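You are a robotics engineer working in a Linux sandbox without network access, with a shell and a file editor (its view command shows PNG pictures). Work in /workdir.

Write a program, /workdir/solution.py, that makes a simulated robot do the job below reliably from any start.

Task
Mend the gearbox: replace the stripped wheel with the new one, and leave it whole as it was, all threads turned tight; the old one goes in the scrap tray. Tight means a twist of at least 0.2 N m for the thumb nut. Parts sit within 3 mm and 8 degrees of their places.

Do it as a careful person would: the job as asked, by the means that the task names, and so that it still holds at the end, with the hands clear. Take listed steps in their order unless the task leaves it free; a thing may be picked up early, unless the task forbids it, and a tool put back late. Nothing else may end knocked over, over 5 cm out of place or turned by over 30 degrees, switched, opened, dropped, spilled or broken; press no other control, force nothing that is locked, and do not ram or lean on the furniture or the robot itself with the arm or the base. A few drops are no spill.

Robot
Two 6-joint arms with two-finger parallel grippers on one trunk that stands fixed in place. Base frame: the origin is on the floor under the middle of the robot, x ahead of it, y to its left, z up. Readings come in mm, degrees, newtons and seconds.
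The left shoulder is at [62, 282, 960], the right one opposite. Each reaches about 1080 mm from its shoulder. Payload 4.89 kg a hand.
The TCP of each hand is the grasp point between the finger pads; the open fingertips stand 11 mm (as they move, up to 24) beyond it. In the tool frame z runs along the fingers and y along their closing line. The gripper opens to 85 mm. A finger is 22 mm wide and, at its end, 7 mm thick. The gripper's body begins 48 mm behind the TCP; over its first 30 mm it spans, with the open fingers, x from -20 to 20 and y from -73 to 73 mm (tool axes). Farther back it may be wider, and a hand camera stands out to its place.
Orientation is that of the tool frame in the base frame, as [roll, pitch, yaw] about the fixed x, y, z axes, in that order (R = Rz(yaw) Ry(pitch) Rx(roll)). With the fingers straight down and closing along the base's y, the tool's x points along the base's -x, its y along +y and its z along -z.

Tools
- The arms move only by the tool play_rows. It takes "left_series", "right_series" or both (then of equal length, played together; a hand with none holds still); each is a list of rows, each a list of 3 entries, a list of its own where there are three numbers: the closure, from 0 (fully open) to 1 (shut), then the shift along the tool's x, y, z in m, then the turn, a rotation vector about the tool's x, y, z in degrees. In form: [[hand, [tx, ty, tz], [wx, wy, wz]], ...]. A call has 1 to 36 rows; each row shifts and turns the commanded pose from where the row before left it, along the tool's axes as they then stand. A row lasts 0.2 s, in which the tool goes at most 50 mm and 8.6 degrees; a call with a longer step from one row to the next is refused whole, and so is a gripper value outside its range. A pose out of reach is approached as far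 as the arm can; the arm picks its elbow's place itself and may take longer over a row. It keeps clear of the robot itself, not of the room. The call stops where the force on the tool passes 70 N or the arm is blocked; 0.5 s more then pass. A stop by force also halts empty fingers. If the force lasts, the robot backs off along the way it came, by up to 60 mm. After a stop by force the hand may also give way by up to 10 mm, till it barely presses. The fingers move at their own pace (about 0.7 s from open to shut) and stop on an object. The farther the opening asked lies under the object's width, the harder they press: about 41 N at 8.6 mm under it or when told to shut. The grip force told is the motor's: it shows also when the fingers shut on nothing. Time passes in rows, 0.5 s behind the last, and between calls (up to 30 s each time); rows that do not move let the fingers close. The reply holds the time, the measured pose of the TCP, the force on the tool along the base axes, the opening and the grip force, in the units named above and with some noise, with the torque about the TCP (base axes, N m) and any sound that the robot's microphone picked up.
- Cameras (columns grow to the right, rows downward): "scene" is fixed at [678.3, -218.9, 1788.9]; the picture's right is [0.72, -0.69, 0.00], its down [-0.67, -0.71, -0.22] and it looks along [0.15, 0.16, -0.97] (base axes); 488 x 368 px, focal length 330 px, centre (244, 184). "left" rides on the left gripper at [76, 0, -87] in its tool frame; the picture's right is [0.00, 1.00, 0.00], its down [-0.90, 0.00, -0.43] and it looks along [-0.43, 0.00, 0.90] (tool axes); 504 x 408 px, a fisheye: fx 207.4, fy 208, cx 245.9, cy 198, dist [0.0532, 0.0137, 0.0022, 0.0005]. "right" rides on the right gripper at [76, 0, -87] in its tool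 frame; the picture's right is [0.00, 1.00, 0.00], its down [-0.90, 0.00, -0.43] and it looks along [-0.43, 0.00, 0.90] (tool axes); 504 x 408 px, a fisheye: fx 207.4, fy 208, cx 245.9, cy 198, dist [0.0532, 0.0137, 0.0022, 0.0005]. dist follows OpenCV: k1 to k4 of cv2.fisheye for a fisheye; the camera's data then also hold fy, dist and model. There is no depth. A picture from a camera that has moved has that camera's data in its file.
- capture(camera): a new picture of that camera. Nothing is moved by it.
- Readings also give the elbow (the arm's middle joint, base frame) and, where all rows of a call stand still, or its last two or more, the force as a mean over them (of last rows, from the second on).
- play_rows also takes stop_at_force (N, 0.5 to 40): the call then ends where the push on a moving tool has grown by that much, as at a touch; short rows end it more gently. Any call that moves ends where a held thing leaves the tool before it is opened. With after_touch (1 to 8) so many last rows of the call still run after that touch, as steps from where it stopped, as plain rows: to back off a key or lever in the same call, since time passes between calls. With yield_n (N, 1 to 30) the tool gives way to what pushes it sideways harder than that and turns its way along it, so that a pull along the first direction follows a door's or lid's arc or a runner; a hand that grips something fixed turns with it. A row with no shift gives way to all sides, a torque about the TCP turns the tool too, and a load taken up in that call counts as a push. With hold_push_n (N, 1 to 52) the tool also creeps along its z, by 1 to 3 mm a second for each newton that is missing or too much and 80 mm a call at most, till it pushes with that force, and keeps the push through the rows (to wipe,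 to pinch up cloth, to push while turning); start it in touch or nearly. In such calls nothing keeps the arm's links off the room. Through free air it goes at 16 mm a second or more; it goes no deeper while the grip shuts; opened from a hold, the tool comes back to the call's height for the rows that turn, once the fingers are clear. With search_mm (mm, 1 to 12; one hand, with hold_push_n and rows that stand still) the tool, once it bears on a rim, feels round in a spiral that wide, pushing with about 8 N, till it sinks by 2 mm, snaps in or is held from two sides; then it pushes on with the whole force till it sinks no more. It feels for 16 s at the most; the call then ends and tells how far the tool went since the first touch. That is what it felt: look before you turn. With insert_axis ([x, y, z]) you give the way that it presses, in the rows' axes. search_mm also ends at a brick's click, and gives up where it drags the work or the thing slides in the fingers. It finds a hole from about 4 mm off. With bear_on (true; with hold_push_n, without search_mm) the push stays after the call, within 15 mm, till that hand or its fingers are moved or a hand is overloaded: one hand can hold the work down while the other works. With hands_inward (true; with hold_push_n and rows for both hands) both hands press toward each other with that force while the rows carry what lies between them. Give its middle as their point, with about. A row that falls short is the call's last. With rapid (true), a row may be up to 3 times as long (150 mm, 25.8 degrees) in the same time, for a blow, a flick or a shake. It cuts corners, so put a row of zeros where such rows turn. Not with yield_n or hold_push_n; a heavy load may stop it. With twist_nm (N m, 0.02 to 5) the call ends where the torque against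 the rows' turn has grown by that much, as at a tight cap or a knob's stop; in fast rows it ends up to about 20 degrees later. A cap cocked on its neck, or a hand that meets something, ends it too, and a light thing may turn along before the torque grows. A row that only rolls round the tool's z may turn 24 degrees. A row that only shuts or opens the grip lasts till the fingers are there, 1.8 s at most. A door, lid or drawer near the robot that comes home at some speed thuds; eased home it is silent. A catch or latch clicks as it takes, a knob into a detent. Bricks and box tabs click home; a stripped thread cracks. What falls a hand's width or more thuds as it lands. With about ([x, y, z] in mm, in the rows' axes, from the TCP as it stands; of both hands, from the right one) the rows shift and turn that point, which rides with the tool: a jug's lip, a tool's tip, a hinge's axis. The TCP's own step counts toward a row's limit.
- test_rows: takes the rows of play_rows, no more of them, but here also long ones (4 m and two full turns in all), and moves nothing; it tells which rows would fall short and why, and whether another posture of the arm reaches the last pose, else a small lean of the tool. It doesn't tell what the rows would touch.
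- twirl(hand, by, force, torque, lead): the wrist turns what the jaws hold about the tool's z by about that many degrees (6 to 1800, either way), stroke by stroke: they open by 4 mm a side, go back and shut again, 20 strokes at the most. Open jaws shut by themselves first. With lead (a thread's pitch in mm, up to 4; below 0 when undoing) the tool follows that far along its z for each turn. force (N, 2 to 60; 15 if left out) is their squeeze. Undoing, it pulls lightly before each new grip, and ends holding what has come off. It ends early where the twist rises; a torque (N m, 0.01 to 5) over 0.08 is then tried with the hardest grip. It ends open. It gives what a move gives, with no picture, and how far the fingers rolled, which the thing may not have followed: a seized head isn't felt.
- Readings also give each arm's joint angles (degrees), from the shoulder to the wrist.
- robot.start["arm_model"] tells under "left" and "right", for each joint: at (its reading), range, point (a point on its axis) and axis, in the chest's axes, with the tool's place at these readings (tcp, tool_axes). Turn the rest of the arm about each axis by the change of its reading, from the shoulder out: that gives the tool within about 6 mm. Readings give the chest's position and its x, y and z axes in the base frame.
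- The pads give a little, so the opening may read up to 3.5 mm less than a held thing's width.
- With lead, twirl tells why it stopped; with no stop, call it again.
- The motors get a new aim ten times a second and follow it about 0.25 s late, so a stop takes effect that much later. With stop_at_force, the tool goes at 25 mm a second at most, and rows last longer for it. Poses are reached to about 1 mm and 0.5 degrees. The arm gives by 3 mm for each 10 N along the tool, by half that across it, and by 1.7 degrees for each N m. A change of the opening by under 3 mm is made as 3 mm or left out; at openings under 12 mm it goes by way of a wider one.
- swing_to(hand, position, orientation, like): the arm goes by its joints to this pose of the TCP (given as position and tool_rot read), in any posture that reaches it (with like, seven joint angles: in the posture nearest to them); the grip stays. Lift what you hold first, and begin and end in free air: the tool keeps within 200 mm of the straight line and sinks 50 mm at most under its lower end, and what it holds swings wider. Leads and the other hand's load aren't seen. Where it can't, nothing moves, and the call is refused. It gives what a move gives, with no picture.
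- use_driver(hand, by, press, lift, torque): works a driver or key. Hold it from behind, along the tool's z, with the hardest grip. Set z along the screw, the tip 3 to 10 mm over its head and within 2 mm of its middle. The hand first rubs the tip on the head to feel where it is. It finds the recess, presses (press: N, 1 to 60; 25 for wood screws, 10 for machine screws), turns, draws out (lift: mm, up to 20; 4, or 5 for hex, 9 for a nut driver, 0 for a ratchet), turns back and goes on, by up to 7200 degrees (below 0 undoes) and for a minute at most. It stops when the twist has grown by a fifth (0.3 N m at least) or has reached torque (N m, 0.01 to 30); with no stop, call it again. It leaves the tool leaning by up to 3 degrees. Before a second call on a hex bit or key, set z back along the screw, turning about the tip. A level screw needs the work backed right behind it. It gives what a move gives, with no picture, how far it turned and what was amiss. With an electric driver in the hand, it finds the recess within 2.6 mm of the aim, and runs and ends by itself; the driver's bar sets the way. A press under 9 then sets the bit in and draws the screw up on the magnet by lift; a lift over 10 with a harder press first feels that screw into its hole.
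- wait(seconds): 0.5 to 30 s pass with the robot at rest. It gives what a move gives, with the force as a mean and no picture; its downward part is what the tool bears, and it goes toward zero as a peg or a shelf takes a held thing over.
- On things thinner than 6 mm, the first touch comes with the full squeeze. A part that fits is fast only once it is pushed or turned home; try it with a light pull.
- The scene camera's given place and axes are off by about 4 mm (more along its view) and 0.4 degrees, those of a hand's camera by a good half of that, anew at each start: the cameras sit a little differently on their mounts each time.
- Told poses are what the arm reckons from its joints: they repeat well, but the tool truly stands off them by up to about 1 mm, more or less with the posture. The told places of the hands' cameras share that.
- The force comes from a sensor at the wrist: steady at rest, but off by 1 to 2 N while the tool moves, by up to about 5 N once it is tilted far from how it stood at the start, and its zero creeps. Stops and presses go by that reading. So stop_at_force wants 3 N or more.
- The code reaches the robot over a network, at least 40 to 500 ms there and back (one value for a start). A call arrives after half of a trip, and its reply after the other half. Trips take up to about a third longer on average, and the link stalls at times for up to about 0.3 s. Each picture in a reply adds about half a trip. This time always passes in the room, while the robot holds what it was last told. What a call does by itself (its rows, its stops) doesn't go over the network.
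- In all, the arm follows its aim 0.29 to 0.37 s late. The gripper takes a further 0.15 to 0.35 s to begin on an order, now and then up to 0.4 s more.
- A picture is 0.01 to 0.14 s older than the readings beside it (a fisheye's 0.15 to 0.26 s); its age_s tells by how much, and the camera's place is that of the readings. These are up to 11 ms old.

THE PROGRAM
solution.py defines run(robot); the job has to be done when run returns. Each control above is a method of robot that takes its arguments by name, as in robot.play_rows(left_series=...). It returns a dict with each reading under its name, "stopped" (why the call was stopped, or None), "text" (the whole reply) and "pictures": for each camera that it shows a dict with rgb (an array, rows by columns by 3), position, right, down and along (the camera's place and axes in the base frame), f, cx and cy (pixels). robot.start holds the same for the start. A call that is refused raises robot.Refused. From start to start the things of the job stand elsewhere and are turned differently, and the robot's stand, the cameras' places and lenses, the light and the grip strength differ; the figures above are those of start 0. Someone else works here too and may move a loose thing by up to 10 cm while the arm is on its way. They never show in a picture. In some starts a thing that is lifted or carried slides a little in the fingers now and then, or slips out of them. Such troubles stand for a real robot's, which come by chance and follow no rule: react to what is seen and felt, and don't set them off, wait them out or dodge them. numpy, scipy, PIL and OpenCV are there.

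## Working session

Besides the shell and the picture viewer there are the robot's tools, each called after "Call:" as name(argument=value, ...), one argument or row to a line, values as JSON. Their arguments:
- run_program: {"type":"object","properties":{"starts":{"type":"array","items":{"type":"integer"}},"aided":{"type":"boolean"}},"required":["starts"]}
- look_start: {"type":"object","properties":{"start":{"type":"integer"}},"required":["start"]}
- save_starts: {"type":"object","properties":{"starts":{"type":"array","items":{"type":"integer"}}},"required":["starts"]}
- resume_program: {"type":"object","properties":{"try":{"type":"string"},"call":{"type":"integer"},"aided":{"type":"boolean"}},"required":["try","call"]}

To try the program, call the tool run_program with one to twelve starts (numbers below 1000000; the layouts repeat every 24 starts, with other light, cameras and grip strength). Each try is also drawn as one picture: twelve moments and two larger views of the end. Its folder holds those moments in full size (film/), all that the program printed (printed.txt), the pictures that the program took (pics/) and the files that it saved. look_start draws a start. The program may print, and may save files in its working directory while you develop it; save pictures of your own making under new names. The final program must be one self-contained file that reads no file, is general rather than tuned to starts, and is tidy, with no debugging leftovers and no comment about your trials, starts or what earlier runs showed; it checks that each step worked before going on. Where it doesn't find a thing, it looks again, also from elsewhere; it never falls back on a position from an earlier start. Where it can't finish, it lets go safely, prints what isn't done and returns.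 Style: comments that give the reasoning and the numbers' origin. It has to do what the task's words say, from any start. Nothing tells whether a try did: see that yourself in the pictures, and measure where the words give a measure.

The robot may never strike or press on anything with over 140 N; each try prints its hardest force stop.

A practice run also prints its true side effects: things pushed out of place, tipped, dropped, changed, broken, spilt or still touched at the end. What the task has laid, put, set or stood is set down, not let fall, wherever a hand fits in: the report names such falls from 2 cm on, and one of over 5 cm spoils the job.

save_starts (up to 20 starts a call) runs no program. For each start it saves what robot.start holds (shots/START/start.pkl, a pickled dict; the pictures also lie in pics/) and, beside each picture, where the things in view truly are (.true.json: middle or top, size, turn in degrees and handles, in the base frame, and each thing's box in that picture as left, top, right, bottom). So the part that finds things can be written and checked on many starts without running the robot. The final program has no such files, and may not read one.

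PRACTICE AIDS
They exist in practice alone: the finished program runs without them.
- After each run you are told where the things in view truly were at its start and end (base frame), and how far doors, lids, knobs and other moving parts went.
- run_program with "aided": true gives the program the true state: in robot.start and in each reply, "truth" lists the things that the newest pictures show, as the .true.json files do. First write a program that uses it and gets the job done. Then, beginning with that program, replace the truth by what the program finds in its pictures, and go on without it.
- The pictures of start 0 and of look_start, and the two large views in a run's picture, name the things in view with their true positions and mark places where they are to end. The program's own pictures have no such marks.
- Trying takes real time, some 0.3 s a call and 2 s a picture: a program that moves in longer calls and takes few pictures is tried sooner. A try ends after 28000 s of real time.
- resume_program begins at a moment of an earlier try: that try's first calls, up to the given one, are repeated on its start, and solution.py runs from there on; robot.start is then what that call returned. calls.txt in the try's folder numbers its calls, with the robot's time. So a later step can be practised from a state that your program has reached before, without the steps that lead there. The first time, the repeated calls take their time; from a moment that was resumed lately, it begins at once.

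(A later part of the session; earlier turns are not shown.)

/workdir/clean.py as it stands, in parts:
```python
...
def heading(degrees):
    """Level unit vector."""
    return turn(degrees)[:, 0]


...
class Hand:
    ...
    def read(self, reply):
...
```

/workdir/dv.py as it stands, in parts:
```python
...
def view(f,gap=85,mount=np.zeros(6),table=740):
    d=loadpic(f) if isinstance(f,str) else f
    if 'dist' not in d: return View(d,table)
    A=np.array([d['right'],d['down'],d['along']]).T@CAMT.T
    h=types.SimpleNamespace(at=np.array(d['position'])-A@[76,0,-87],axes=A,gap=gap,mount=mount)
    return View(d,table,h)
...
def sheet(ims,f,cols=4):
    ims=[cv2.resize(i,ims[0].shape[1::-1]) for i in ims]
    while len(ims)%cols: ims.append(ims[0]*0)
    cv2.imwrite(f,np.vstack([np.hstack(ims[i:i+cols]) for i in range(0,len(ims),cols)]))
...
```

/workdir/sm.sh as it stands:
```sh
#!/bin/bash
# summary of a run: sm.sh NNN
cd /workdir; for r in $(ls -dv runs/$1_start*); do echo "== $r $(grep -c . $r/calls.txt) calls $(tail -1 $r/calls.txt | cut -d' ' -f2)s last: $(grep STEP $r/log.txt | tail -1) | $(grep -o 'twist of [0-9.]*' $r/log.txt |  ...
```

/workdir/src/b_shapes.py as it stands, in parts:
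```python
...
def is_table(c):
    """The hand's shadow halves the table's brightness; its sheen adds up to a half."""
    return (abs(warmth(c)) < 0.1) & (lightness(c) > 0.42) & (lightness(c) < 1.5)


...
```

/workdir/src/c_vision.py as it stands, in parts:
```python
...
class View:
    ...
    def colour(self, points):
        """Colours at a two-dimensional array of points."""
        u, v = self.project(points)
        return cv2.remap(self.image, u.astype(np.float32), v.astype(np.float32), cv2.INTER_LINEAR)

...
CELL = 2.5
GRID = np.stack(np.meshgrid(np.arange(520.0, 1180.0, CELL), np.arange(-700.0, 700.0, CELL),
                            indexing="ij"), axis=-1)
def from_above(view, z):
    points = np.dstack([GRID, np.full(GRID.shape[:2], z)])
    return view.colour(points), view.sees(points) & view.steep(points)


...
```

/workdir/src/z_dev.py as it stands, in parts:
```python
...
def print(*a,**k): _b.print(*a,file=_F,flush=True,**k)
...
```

Call:
run_program(
  starts=[0,1,7,8,9,10],
  aided=true,
)

```text
start 0: the program ran to its end; ended at 1120 s after 563 calls; force stops 0; side effects: none; picture: runs/018_start0/film.png
truly, at the start (base frame, mm): gear housing middle [841.0, 78.0, 765.0], turned -33.0 degrees; worm shaft middle [880.0, 84.0, 758.0], turned -33.0 degrees; new wheel middle [888.0, 280.0, 763.0], turned -167.0 degrees; gear cover middle [841.0, 78.0, 781.0], turned -33.0 degrees; thumb nut middle [777.0, 61.0, 784.0], turned -33.0 degrees; thumb nut middle [851.0, 12.0, 784.0], turned -33.0 degrees; thumb nut middle [868.0, 119.0, 784.0], turned -33.0 degrees; stripped wheel middle [834.0, 66.0, 766.0], turned -33.0 degrees; scrap tray top [702.0, -194.0, 744.0], turned -96.0 degrees; scrap tray middle [702.0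, -194.0, 755.0], turned -96.0 degrees
truly, at the end (base frame, mm): gear housing middle [842.0, 76.0, 765.0], turned -32.0 degrees; worm shaft middle [881.0, 83.0, 758.0], turned -32.0 degrees; new wheel middle [836.0, 65.0, 766.0], turned 149.0 degrees; bronze bush middle [835.0, 64.0, 777.0], turned -32.0 degrees; gear cover middle [842.0, 76.0, 781.0], turned -32.0 degrees; thumb nut middle [779.0, 57.0, 784.0], turned 88.0 degrees; thumb nut middle [854.0, 11.0, 784.0], turned 97.0 degrees; thumb nut middle [869.0, 118.0, 784.0], turned 98.0 degrees; stripped wheel middle [703.0, -194.0, 767.0], turned -31.0 degrees; scrap tray top [702.0, -194.0, 744.0], turned -96.0 degrees; scrap tray middle [702.0, -194.0, 755.0], turned -96.0 degrees

start 1: the program ran to its end; ended at 568 s after 289 calls; force stops 0; side effects: gear wheel is still touched; picture: runs/018_start1/film.png
truly, at the start (base frame, mm): gear housing middle [832.0, -48.0, 765.0], turned -111.0 degrees; worm shaft middle [846.0, -85.0, 758.0], turned -111.0 degrees; new wheel middle [936.0, 90.0, 763.0], turned -53.0 degrees; bronze bush middle [819.0, -43.0, 777.0], turned -111.0 degrees; gear cover middle [832.0, -48.0, 781.0], turned -111.0 degrees; thumb nut middle [801.0, 11.0, 784.0], turned -111.0 degrees; thumb nut middle [770.0, -72.0, 784.0], turned -111.0 degrees; thumb nut middle [878.0, -65.0, 784.0], turned -111.0 degrees; stripped wheel middle [819.0, -43.0, 766.0], turned -111.0 degrees; scrap tray top [849.0, -339.0, 744.0], turned -72.0 degrees; scrap tray middle [849.0, -339.0, 755.0], turned -72.0 degrees
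truly, at the end (base frame, mm): gear housing middle [832.0, -49.0, 765.0], turned -110.0 degrees; worm shaft middle [846.0, -85.0, 758.0], turned -111.0 degrees; new wheel middle [439.0, 370.0, 1027.0], turned -40.0 degrees; bronze bush middle [791.0, -470.0, 750.0], turned -111.0 degrees; gear cover middle [921.0, -510.0, 750.0], turned -110.0 degrees; thumb nut middle [781.0, 65.0, 747.0], turned 44.0 degrees; thumb nut middle [891.0, -165.0, 747.0], turned 32.0 degrees; thumb nut middle [760.0, -414.0, 747.0], turned 15.0 degrees; stripped wheel middle [848.0, -339.0, 767.0], turned -132.0 degrees; scrap tray top [849.0, -339.0, 744.0], turned -72.0 degrees

start 7: the program ran to its end; ended at 1099 s after 562 calls; force stops 0; side effects: none; picture: runs/018_start7/film.png
truly, at the start (base frame, mm): gear housing middle [775.0, -55.0, 765.0], turned -30.0 degrees; worm shaft middle [814.0, -47.0, 758.0], turned -30.0 degrees; new wheel middle [953.0, -59.0, 763.0], turned 168.0 degrees; bronze bush middle [769.0, -67.0, 777.0], turned -30.0 degrees; gear cover middle [775.0, -55.0, 781.0], turned -30.0 degrees; thumb nut middle [712.0, -76.0, 784.0], turned -30.0 degrees; thumb nut middle [788.0, -120.0, 784.0], turned -30.0 degrees; thumb nut middle [800.0, -12.0, 784.0], turned -30.0 degrees; stripped wheel middle [769.0, -67.0, 766.0], turned -30.0 degrees; scrap tray top [851.0, -246.0, 744.0], turned -96.0 degrees; scrap tray middle [851.0, -246.0, 755.0], turned -96.0 degrees
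truly, at the end (base frame, mm): gear housing middle [775.0, -58.0, 765.0], turned -31.0 degrees; worm shaft middle [814.0, -50.0, 758.0], turned -31.0 degrees; new wheel middle [769.0, -69.0, 766.0], turned 149.0 degrees; bronze bush middle [768.0, -69.0, 777.0], turned -31.0 degrees; gear cover middle [775.0, -58.0, 781.0], turned -31.0 degrees; thumb nut middle [712.0, -77.0, 784.0], turned 91.0 degrees; thumb nut middle [787.0, -123.0, 784.0], turned 102.0 degrees; thumb nut middle [801.0, -15.0, 784.0], turned 83.0 degrees; stripped wheel middle [852.0, -246.0, 767.0], turned -30.0 degrees; scrap tray top [851.0, -246.0, 744.0], turned -96.0 degrees

start 8: the program ran to its end; ended at 1187 s after 618 calls; force stops 0; side effects: none; picture: runs/018_start8/film.png
truly, at the start (base frame, mm): gear housing middle [854.0, -17.0, 765.0], turned -145.0 degrees; worm shaft middle [845.0, -55.0, 758.0], turned -145.0 degrees; new wheel middle [764.0, 138.0, 763.0], turned -101.0 degrees; bronze bush middle [846.0, -6.0, 777.0], turned -145.0 degrees; gear cover middle [854.0, -17.0, 781.0], turned -145.0 degrees; thumb nut middle [861.0, 49.0, 784.0], turned -145.0 degrees; thumb nut middle [789.0, -2.0, 784.0], turned -145.0 degrees; thumb nut middle [883.0, -57.0, 784.0], turned -145.0 degrees; stripped wheel middle [846.0, -6.0, 766.0], turned -145.0 degrees; scrap tray top [908.0, -246.0, 744.0], turned -71.0 degrees
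truly, at the end (base frame, mm): gear housing middle [855.0, -19.0, 765.0], turned -145.0 degrees; worm shaft middle [846.0, -58.0, 758.0], turned -145.0 degrees; new wheel middle [847.0, -8.0, 766.0], turned -145.0 degrees; bronze bush middle [848.0, -8.0, 777.0], turned -145.0 degrees; gear cover middle [856.0, -19.0, 781.0], turned -145.0 degrees; thumb nut middle [862.0, 47.0, 784.0], turned -13.0 degrees; thumb nut middle [791.0, -4.0, 784.0], turned -22.0 degrees; thumb nut middle [883.0, -59.0, 784.0], turned -7.0 degrees; stripped wheel middle [909.0, -246.0, 767.0], turned -167.0 degrees; scrap tray top [908.0, -246.0, 744.0], turned -71.0 degrees

start 9: the program ran to its end; ended at 270 s after 133 calls; force stops 0; side effects: none; picture: runs/018_start9/film.png
truly, at the start (base frame, mm): gear housing middle [800.0, 43.0, 765.0], turned -53.0 degrees; worm shaft middle [839.0, 35.0, 758.0], turned -53.0 degrees; new wheel middle [941.0, 171.0, 763.0], turned -23.0 degrees; bronze bush middle [789.0, 35.0, 777.0], turned -53.0 degrees; gear cover middle [800.0, 43.0, 781.0], turned -53.0 degrees; thumb nut middle [734.0, 48.0, 784.0], turned -53.0 degrees; thumb nut middle [787.0, -22.0, 784.0], turned -53.0 degrees; thumb nut middle [840.0, 72.0, 784.0], turned -53.0 degrees; stripped wheel middle [789.0, 35.0, 766.0], turned -53.0 degrees; scrap tray top [806.0, -149.0, 744.0], turned 6.0 degrees; scrap tray middle [806.0, -149.0, 755.0], turned 6.0 degrees
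truly, at the end (base frame, mm): gear housing middle [800.0, 43.0, 765.0], turned -53.0 degrees; worm shaft middle [839.0, 35.0, 758.0], turned -53.0 degrees; new wheel middle [941.0, 171.0, 763.0], turned -23.0 degrees; bronze bush middle [790.0, 35.0, 777.0], turned -53.0 degrees; gear cover middle [800.0, 43.0, 781.0], turned -53.0 degrees; thumb nut middle [711.0, -49.0, 747.0], turned 90.0 degrees; thumb nut middle [921.0, 234.0, 747.0], turned 106.0 degrees; thumb nut middle [840.0, 73.0, 784.0], turned -53.0 degrees; stripped wheel middle [790.0, 35.0, 766.0], turned -53.0 degrees; scrap tray top [806.0, -149.0, 744.0], turned 6.0 degrees; shaft rest middle [1115.0, 260.0, 749.0], turned -90.0 degrees; scrap tray middle [806.0, -149.0, 755.0], turned 6.0 degrees

start 10: the program ran to its end; ended at 1175 s after 542 calls; force stops 0; side effects: none; picture: runs/018_start10/film.png
truly, at the start (base frame, mm): gear housing middle [764.0, 140.0, 765.0], turned -102.0 degrees; worm shaft middle [783.0, 106.0, 758.0], turned -102.0 degrees; new wheel middle [915.0, 73.0, 763.0], turned -150.0 degrees; bronze bush middle [751.0, 143.0, 777.0], turned -102.0 degrees; gear cover middle [764.0, 140.0, 781.0], turned -102.0 degrees; thumb nut middle [725.0, 194.0, 784.0], turned -102.0 degrees; thumb nut middle [706.0, 108.0, 784.0], turned -102.0 degrees; thumb nut middle [812.0, 130.0, 784.0], turned -102.0 degrees; stripped wheel middle [751.0, 143.0, 766.0], turned -102.0 degrees; scrap tray top [815.0, -159.0, 744.0], turned -96.0 degrees; scrap tray middle [815.0, -159.0, 755.0], turned -96.0 degrees
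truly, at the end (base frame, mm): gear housing middle [765.0, 142.0, 765.0], turned -103.0 degrees; worm shaft middle [784.0, 108.0, 758.0], turned -103.0 degrees; new wheel middle [752.0, 145.0, 766.0], turned -103.0 degrees; bronze bush middle [752.0, 145.0, 777.0], turned -103.0 degrees; gear cover middle [766.0, 142.0, 781.0], turned -103.0 degrees; thumb nut middle [727.0, 196.0, 784.0], turned 29.0 degrees; thumb nut middle [707.0, 111.0, 784.0], turned 24.0 degrees; thumb nut middle [813.0, 131.0, 784.0], turned 29.0 degrees; stripped wheel middle [815.0, -159.0, 767.0], turned -123.0 degrees; scrap tray top [815.0, -159.0, 744.0], turned -96.0 degrees
```

```bash
cd /workdir && ./sm.sh 018; grep -h HELD runs/018_start*/log.txt | tr -s ' ' | cut -c6-24 | tr '\n' ' '; echo; tail -32 runs/018_start1/log.txt | cut -c1-200 | grep -v '^  File\|^    '; echo; tail -28 runs/018_start9/log.txt | cut -c1-200
```

```text
== runs/018_start0 563 calls 1119.5s last: STEP leave the gearbox where it stood | 0.31 0.34 0.30 
== runs/018_start1 289 calls 568.3s last: STEP put in the new wheel | 
  park568 raised Unfinished('there is no free place for the new wheel')
<run_path>.Unfinished: there is no free place for the new wheel
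== runs/018_start7 562 calls 1098.7s last: STEP leave the gearbox where it stood | 0.39 0.32 0.32 
== runs/018_start8 618 calls 1187.0s last: STEP leave the gearbox where it stood | 0.30 0.33 0.33 
== runs/018_start9 133 calls 270.3s last: STEP undo nut 2 | 
  SLIP 270 #128 thumb nut l [916.5 244.6 784.8] y140.0 l0.0 F[0.4 0.4 0.4] T0.01 gap3.9
     [([711.0, -49.0, 747.0], 0), ([921.0, 234.0, 747.0], 0), ([840.0, 73.0, 784.0], 0), ([711.0, -49.0, 747.0], 0), ([921.0, 234.0, 747.0], 0), ([840.0, 73.0, 784.0], 0)]
   !270 #128 play_rows stopped in row 10 (left hand): the held thing left the tool; the commanded pose is now the measured one
  feel_to270 raised Slipped('thumb nut')
  park270 raised Slipped('thumb nut')
<run_path>.Slipped: thumb nut
== runs/018_start10 542 calls 1174.6s last: STEP leave the gearbox where it stood | 0.34 0.31 0.29 
 [-0.01 -0.21 0. -0  [-0.67 0.63 0. 0.   [-0.12 0.38 0. 0.1  [0.19 0.24 0. 0. ]  [-0.25 0.2 0. 0. ]  [-0.03 0.13 0. 0.   [ 0.11 -0.29 0. -0  [ 0.21 -0.02 0. 0.  [-0.1 -0.38 0. 0.1  [0.09 0.32 0. 0. ]  [0.03 0.04 0. 0. ]  [-0.24 0.18 0. 0.   [ 0.09 -0.39 0. -0  [-0.25 0.03 0. 0.   [-0.32 -0.24 0. -0  [ 0.13 -0.15 0. 0.  [ 0.05 -0.03 0. 0.  [-0.13 -0.07 0. 0.  [ 0.18 -0.07 0. -0  [0.28 0.01 0. 0. ]  [-0.89 -1.43 0. -3  [-0.28 -0.43 0. 0.  [0.44 1.16 0. 0. ]  [-0.69 0.02 0. 0.   [ 0.53 -0.31 0. 0. 
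  feel_to 498 #248 to 798.9 {'step': 5.0} False l [936.6  89.2 798.7] y-12.6 l9.8 F[0.1 0.8 0. ] T-0.02 gap44.4
  align 500 #250 l err [ 0.11  0.51 -0.17] -0.1
  feel_to 501 #251 to 794.9  False l [936.3  90.2 794.7] y-12.6 l9.8 F[-0.1  0.3 -0.3] T-0.01 gap44.4
  grasp 503 #252 new wheel l [936.3  89.9 794.7] y-12.5 l9.8 F[-0.15  0.54 -0.2 ] T-0.03 gap22.0 grip [ 6.54  0.   55.31]
  feel_to 506 #253 to 824.7 {'force': 9.0, 'step': 3.0} False l [936.2  89.9 824.9] y-12.5 l9.8 F[-0.3  0.5 -2.1] T-0.03 gap22.0
  survey 520 #261 
  survey 534 #268 
  survey 546 #275 
  feel_to 553 #277 to 800.7 {'step': 5.0} False l [651.7 180.2 801.1] y0.1 l10.0 F[-0.2  0.5 -1. ] T-0.02 gap22.0
  feel_to 555 #278 to 788.7  False l [651.2 180.  789. ] y0.1 l10.0 F[-0.2  0.3 -0.7] T0.00 gap22.0
  survey 568 #286 
  park568 raised Unfinished('there is no free place for the new wheel')
CRASH 567.8 286 ^
<run_path>.Unfinished: there is no free place for the new wheel


  feel_to 263 #125 to 822.6  False l [786.4 -21.9 823. ] y140.0 l0.0 F[ 0.1  0.3 -0.1] T0.01 gap25.0
   !270 #128 play_rows stopped in row 10 (left hand): the held thing left the tool; the commanded pose is now the measured one
  SLIP 270 #128 thumb nut l [916.5 244.6 784.8] y140.0 l0.0 F[0.4 0.4 0.4] T0.01 gap3.9
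     [([711.0, -49.0, 747.0], 0), ([921.0, 234.0, 747.0], 0), ([840.0, 73.0, 784.0], 0), ([711.0, -49.0, 747.0], 0), ([921.0, 234.0, 747.0], 0), ([840.0, 73.0, 784.0], 0)]
  feel_to270 raised Slipped('thumb nut')
  park270 raised Slipped('thumb nut')
CRASH 269.6 130 ~~~~~^^^^^^^^^^^^
  File "solution.py", line 1563, in g
    try: r=f(self,*a,**k)
           ~^^^^^^^^^^^^^
  File "solution.py", line 1088, in park
    pose = self.set_down(hand, spot - turn(yaw + hand.grip[1]) @ kind.middle, yaw)
  File "solution.py", line 1068, in set_down
    touched = hand.feel_to(tcp[2] + 6.0, force, step=5.0) or hand.feel_to(tcp[2] - 6.0, force)
              ~~~~~~~~~~~~^^^^^^^^^^^^^^^^^^^^^^^^^^^^^^^
  File "solution.py", line 1563, in g
    try: r=f(self,*a,**k)
           ~^^^^^^^^^^^^^
  File "solution.py", line 667, in feel_to
    return self.play(rows, stop_at_force=force, **options) is not None
           ~~~~~~~~~^^^^^^^^^^^^^^^^^^^^^^^^^^^^^^^^^^^^^^
  File "solution.py", line 1574, in _p
    try: r=_play(self,rows,**k)
           ~~~~~^^^^^^^^^^^^^^^
  File "solution.py", line 568, in play
    raise Slipped(self.load.name)
<run_path>.Slipped: thumb nut
```

```bash
cd /workdir && ls runs/018_start1/pics | grep png | tail -16 | tr '\n' ' '; cat > t3.py <<'E'
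from dv import *
import glob,sys
P=sorted(glob.glob(sys.argv[1]+'/pics/*.png')); 
idx=[i for i,p in enumerate(P) if 'scene' in p and i>3]
ims=[]
for i in [idx[int(k)] for k in sys.argv[2:]]:
    V=[view(p) for p in P[i-2:i+1]]; print(P[i-2:i+1])
    for v in V:
        c,s=from_above(v,740.); im=(np.clip(c[:,:,::-1]*90,0,255)*s[...,None]).astype(np.uint8); im[is_table(c)&s,1]+=50
        ims.append(im[::-1,::-1])
sheet(ims,'v.png',3)
E
python3 t3.py runs/018_start1 0 2 3
```

```text
288_left.png 300_left.png 303_right.png 305_scene.png 307_right.png 310_left.png 312_scene.png 314_left.png 317_right.png 319_scene.png 325_left.png 328_right.png 330_scene.png 331_left.png 332_right.png 333_scene.png ['runs/018_start1/pics/002_left.png', 'runs/018_start1/pics/006_right.png', 'runs/018_start1/pics/008_scene.png']
['runs/018_start1/pics/307_right.png', 'runs/018_start1/pics/310_left.png', 'runs/018_start1/pics/312_scene.png']
['runs/018_start1/pics/314_left.png', 'runs/018_start1/pics/317_right.png', 'runs/018_start1/pics/319_scene.png']
```

View /workdir/v.png

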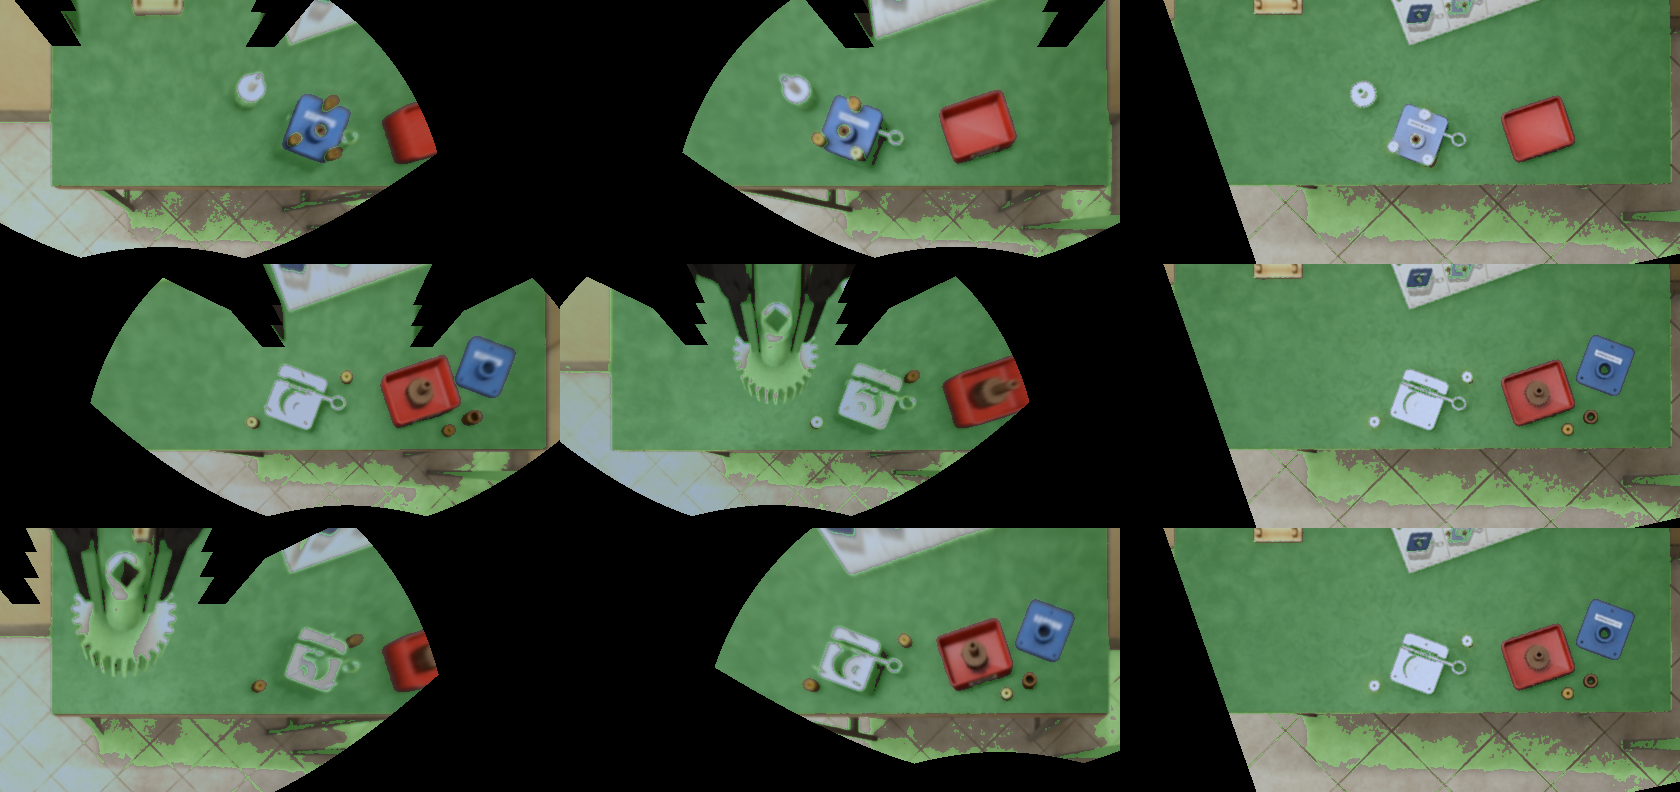

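```bash
cd /workdir && cat > t4.py <<'E'
from dv import *
ims=[]
for s in range(20):
    v=view(f'shots/{s}/pics/000_scene.png'); c,m=from_above(v,740.)
    im=(np.clip(c[:,:,::-1]*90,0,255)*m[...,None]).astype(np.uint8)[::-1,::-1].copy(); cv2.putText(im,str(s),(10,40),0,1.3,(0,255,255),2); ims.append(cv2.resize(im,None,fx=.6,fy=.6,interpolation=cv2.INTER_AREA))
sheet(ims,'v.png',4)
E
python3 t4.py
```

```text
(no output)
```

View /workdir/v.png

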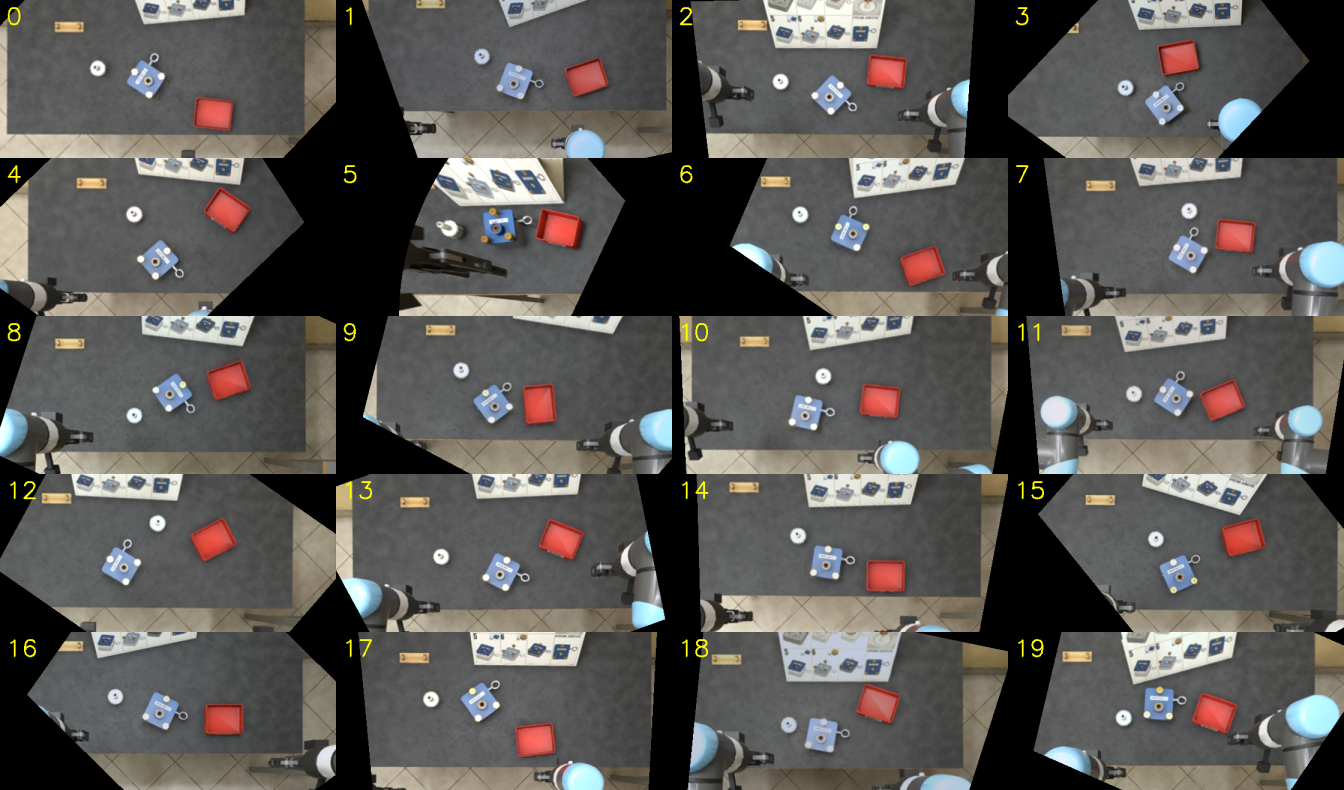

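```bash
cd /workdir && cat >> src/c_vision.py <<'E'

def table_top(views, z):
    """Which cells lie within the table's near edge and its two ends.

    Shaded floor can have the table's colour. But an edge is a long straight step that falls on
    the same cells from every camera, which nothing on the floor does.
    """
    steps, weight = np.zeros(GRID.shape[:2]), np.zeros(GRID.shape[:2])
    for view in views:
        colours, seen = from_above(view, z)
        seen = ndimage.binary_erosion(seen, iterations=3)
        # The spread of colour over 12 mm, which takes in the cameras' errors; grain has under 0.1.
        spread = ndimage.morphological_gradient(colours, size=(5, 5, 1)).max(axis=-1)
        steps += seen * np.clip((spread - 0.1) / 0.15, 0.0, 1.0)
        weight += seen
    inside = np.ones(weight.shape, bool)
    for outward, band in ((180.0, abs(GRID[..., 1]) < 450.0), (90.0, GRID[..., 1] > 400.0),
                          (-90.0, GRID[..., 1] < -400.0)):
        used = band & inside & (GRID[..., 0] < 1000.0)
        lines = []
        for angle in outward + np.arange(-8.0, 8.1, 0.5):
            out = GRID @ heading(angle)[:2]
            bins = ((out[used] - out.min()) / CELL).astype(int)
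            # The 40 keeps a line that is seen over a few cells only from winning.
            share = np.bincount(bins, steps[used]) / (np.bincount(bins, weight[used]) + 40.0)
            share = ndimage.uniform_filter1d(share, 3)
            lines.append((share.max(), angle, out.min() + CELL * share.argmax()))
        share, angle, offset = max(lines)
        if share > 0.55:
            inside &= GRID @ heading(angle)[:2] < offset - 5.0
    return inside

E
cat > t5.py <<'E'
from dv import *
import glob,sys,time
ims=[]
for r in sorted(glob.glob('runs/017_start*')+glob.glob('runs/018_start*')):
    P=sorted(glob.glob(r+'/pics/*.png')); i=[i for i,p in enumerate(P) if 'scene' in p and i>3][0]
    V=[view(p) for p in P[i-2:i+1]]; t=time.time(); ins=table_top(V,740.)
    c,m=from_above(V[2],740.); im=(np.clip(c[:,:,::-1]*90,0,255)*m[...,None]).astype(np.uint8); im[~ins,2]=200
    ims.append(cv2.resize(im[::-1,::-1],None,fx=.6,fy=.6,interpolation=cv2.INTER_AREA))
print(time.time()-t); sheet(ims,'v.png',4)
E
python3 t5.py
```

```text
0.18465209007263184
```

View /workdir/v.png

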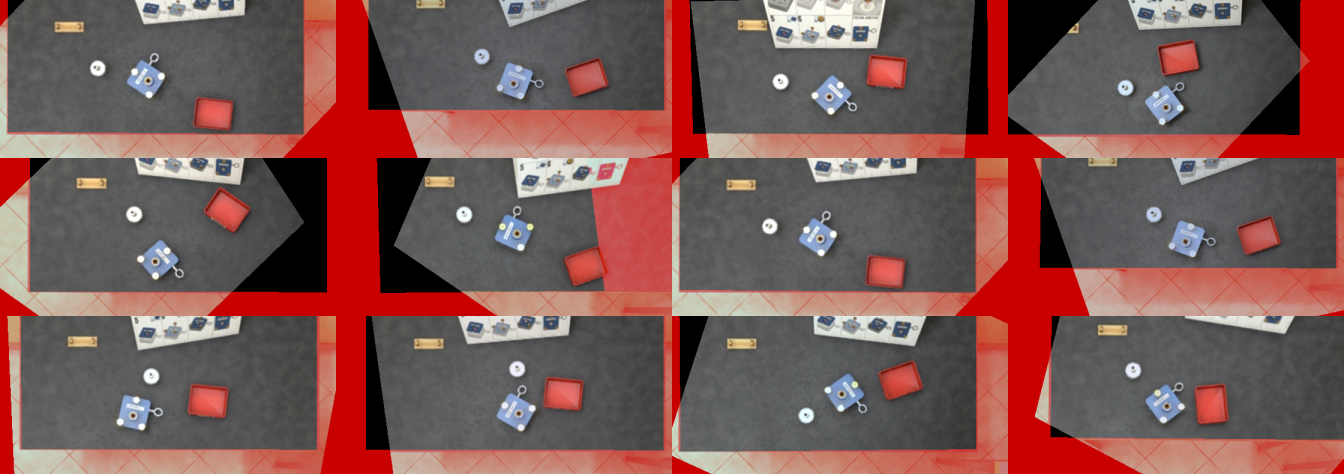

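```bash
cd /workdir && python3 - <<'E'
def sub(f,a,b,n=1):
    s=open(f).read(); assert s.count(a)>=1,(f,a); open(f,'w').write(s.replace(a,b) if n==0 else s.replace(a,b,n))
f='src/c_vision.py'
sub(f,'used = band & inside & (GRID[..., 0] < 1000.0)','used = band & inside & (GRID[..., 0] < 1000.0) & (weight > 0)')
sub(f,'''            # The 40 keeps a line that is seen over a few cells only from winning.
            share = np.bincount(bins, steps[used]) / (np.bincount(bins, weight[used]) + 40.0)
            share = ndimage.uniform_filter1d(share, 3)
''','''            # A line that is seen over less than 300 mm counts for less.
            cells = np.maximum(np.bincount(bins), 300.0 / CELL)
            share = ndimage.uniform_filter1d(np.bincount(bins, steps[used] / weight[used]) / cells, 3)
''')
E
python3 t5.py
```

```text
0.18118810653686523
```

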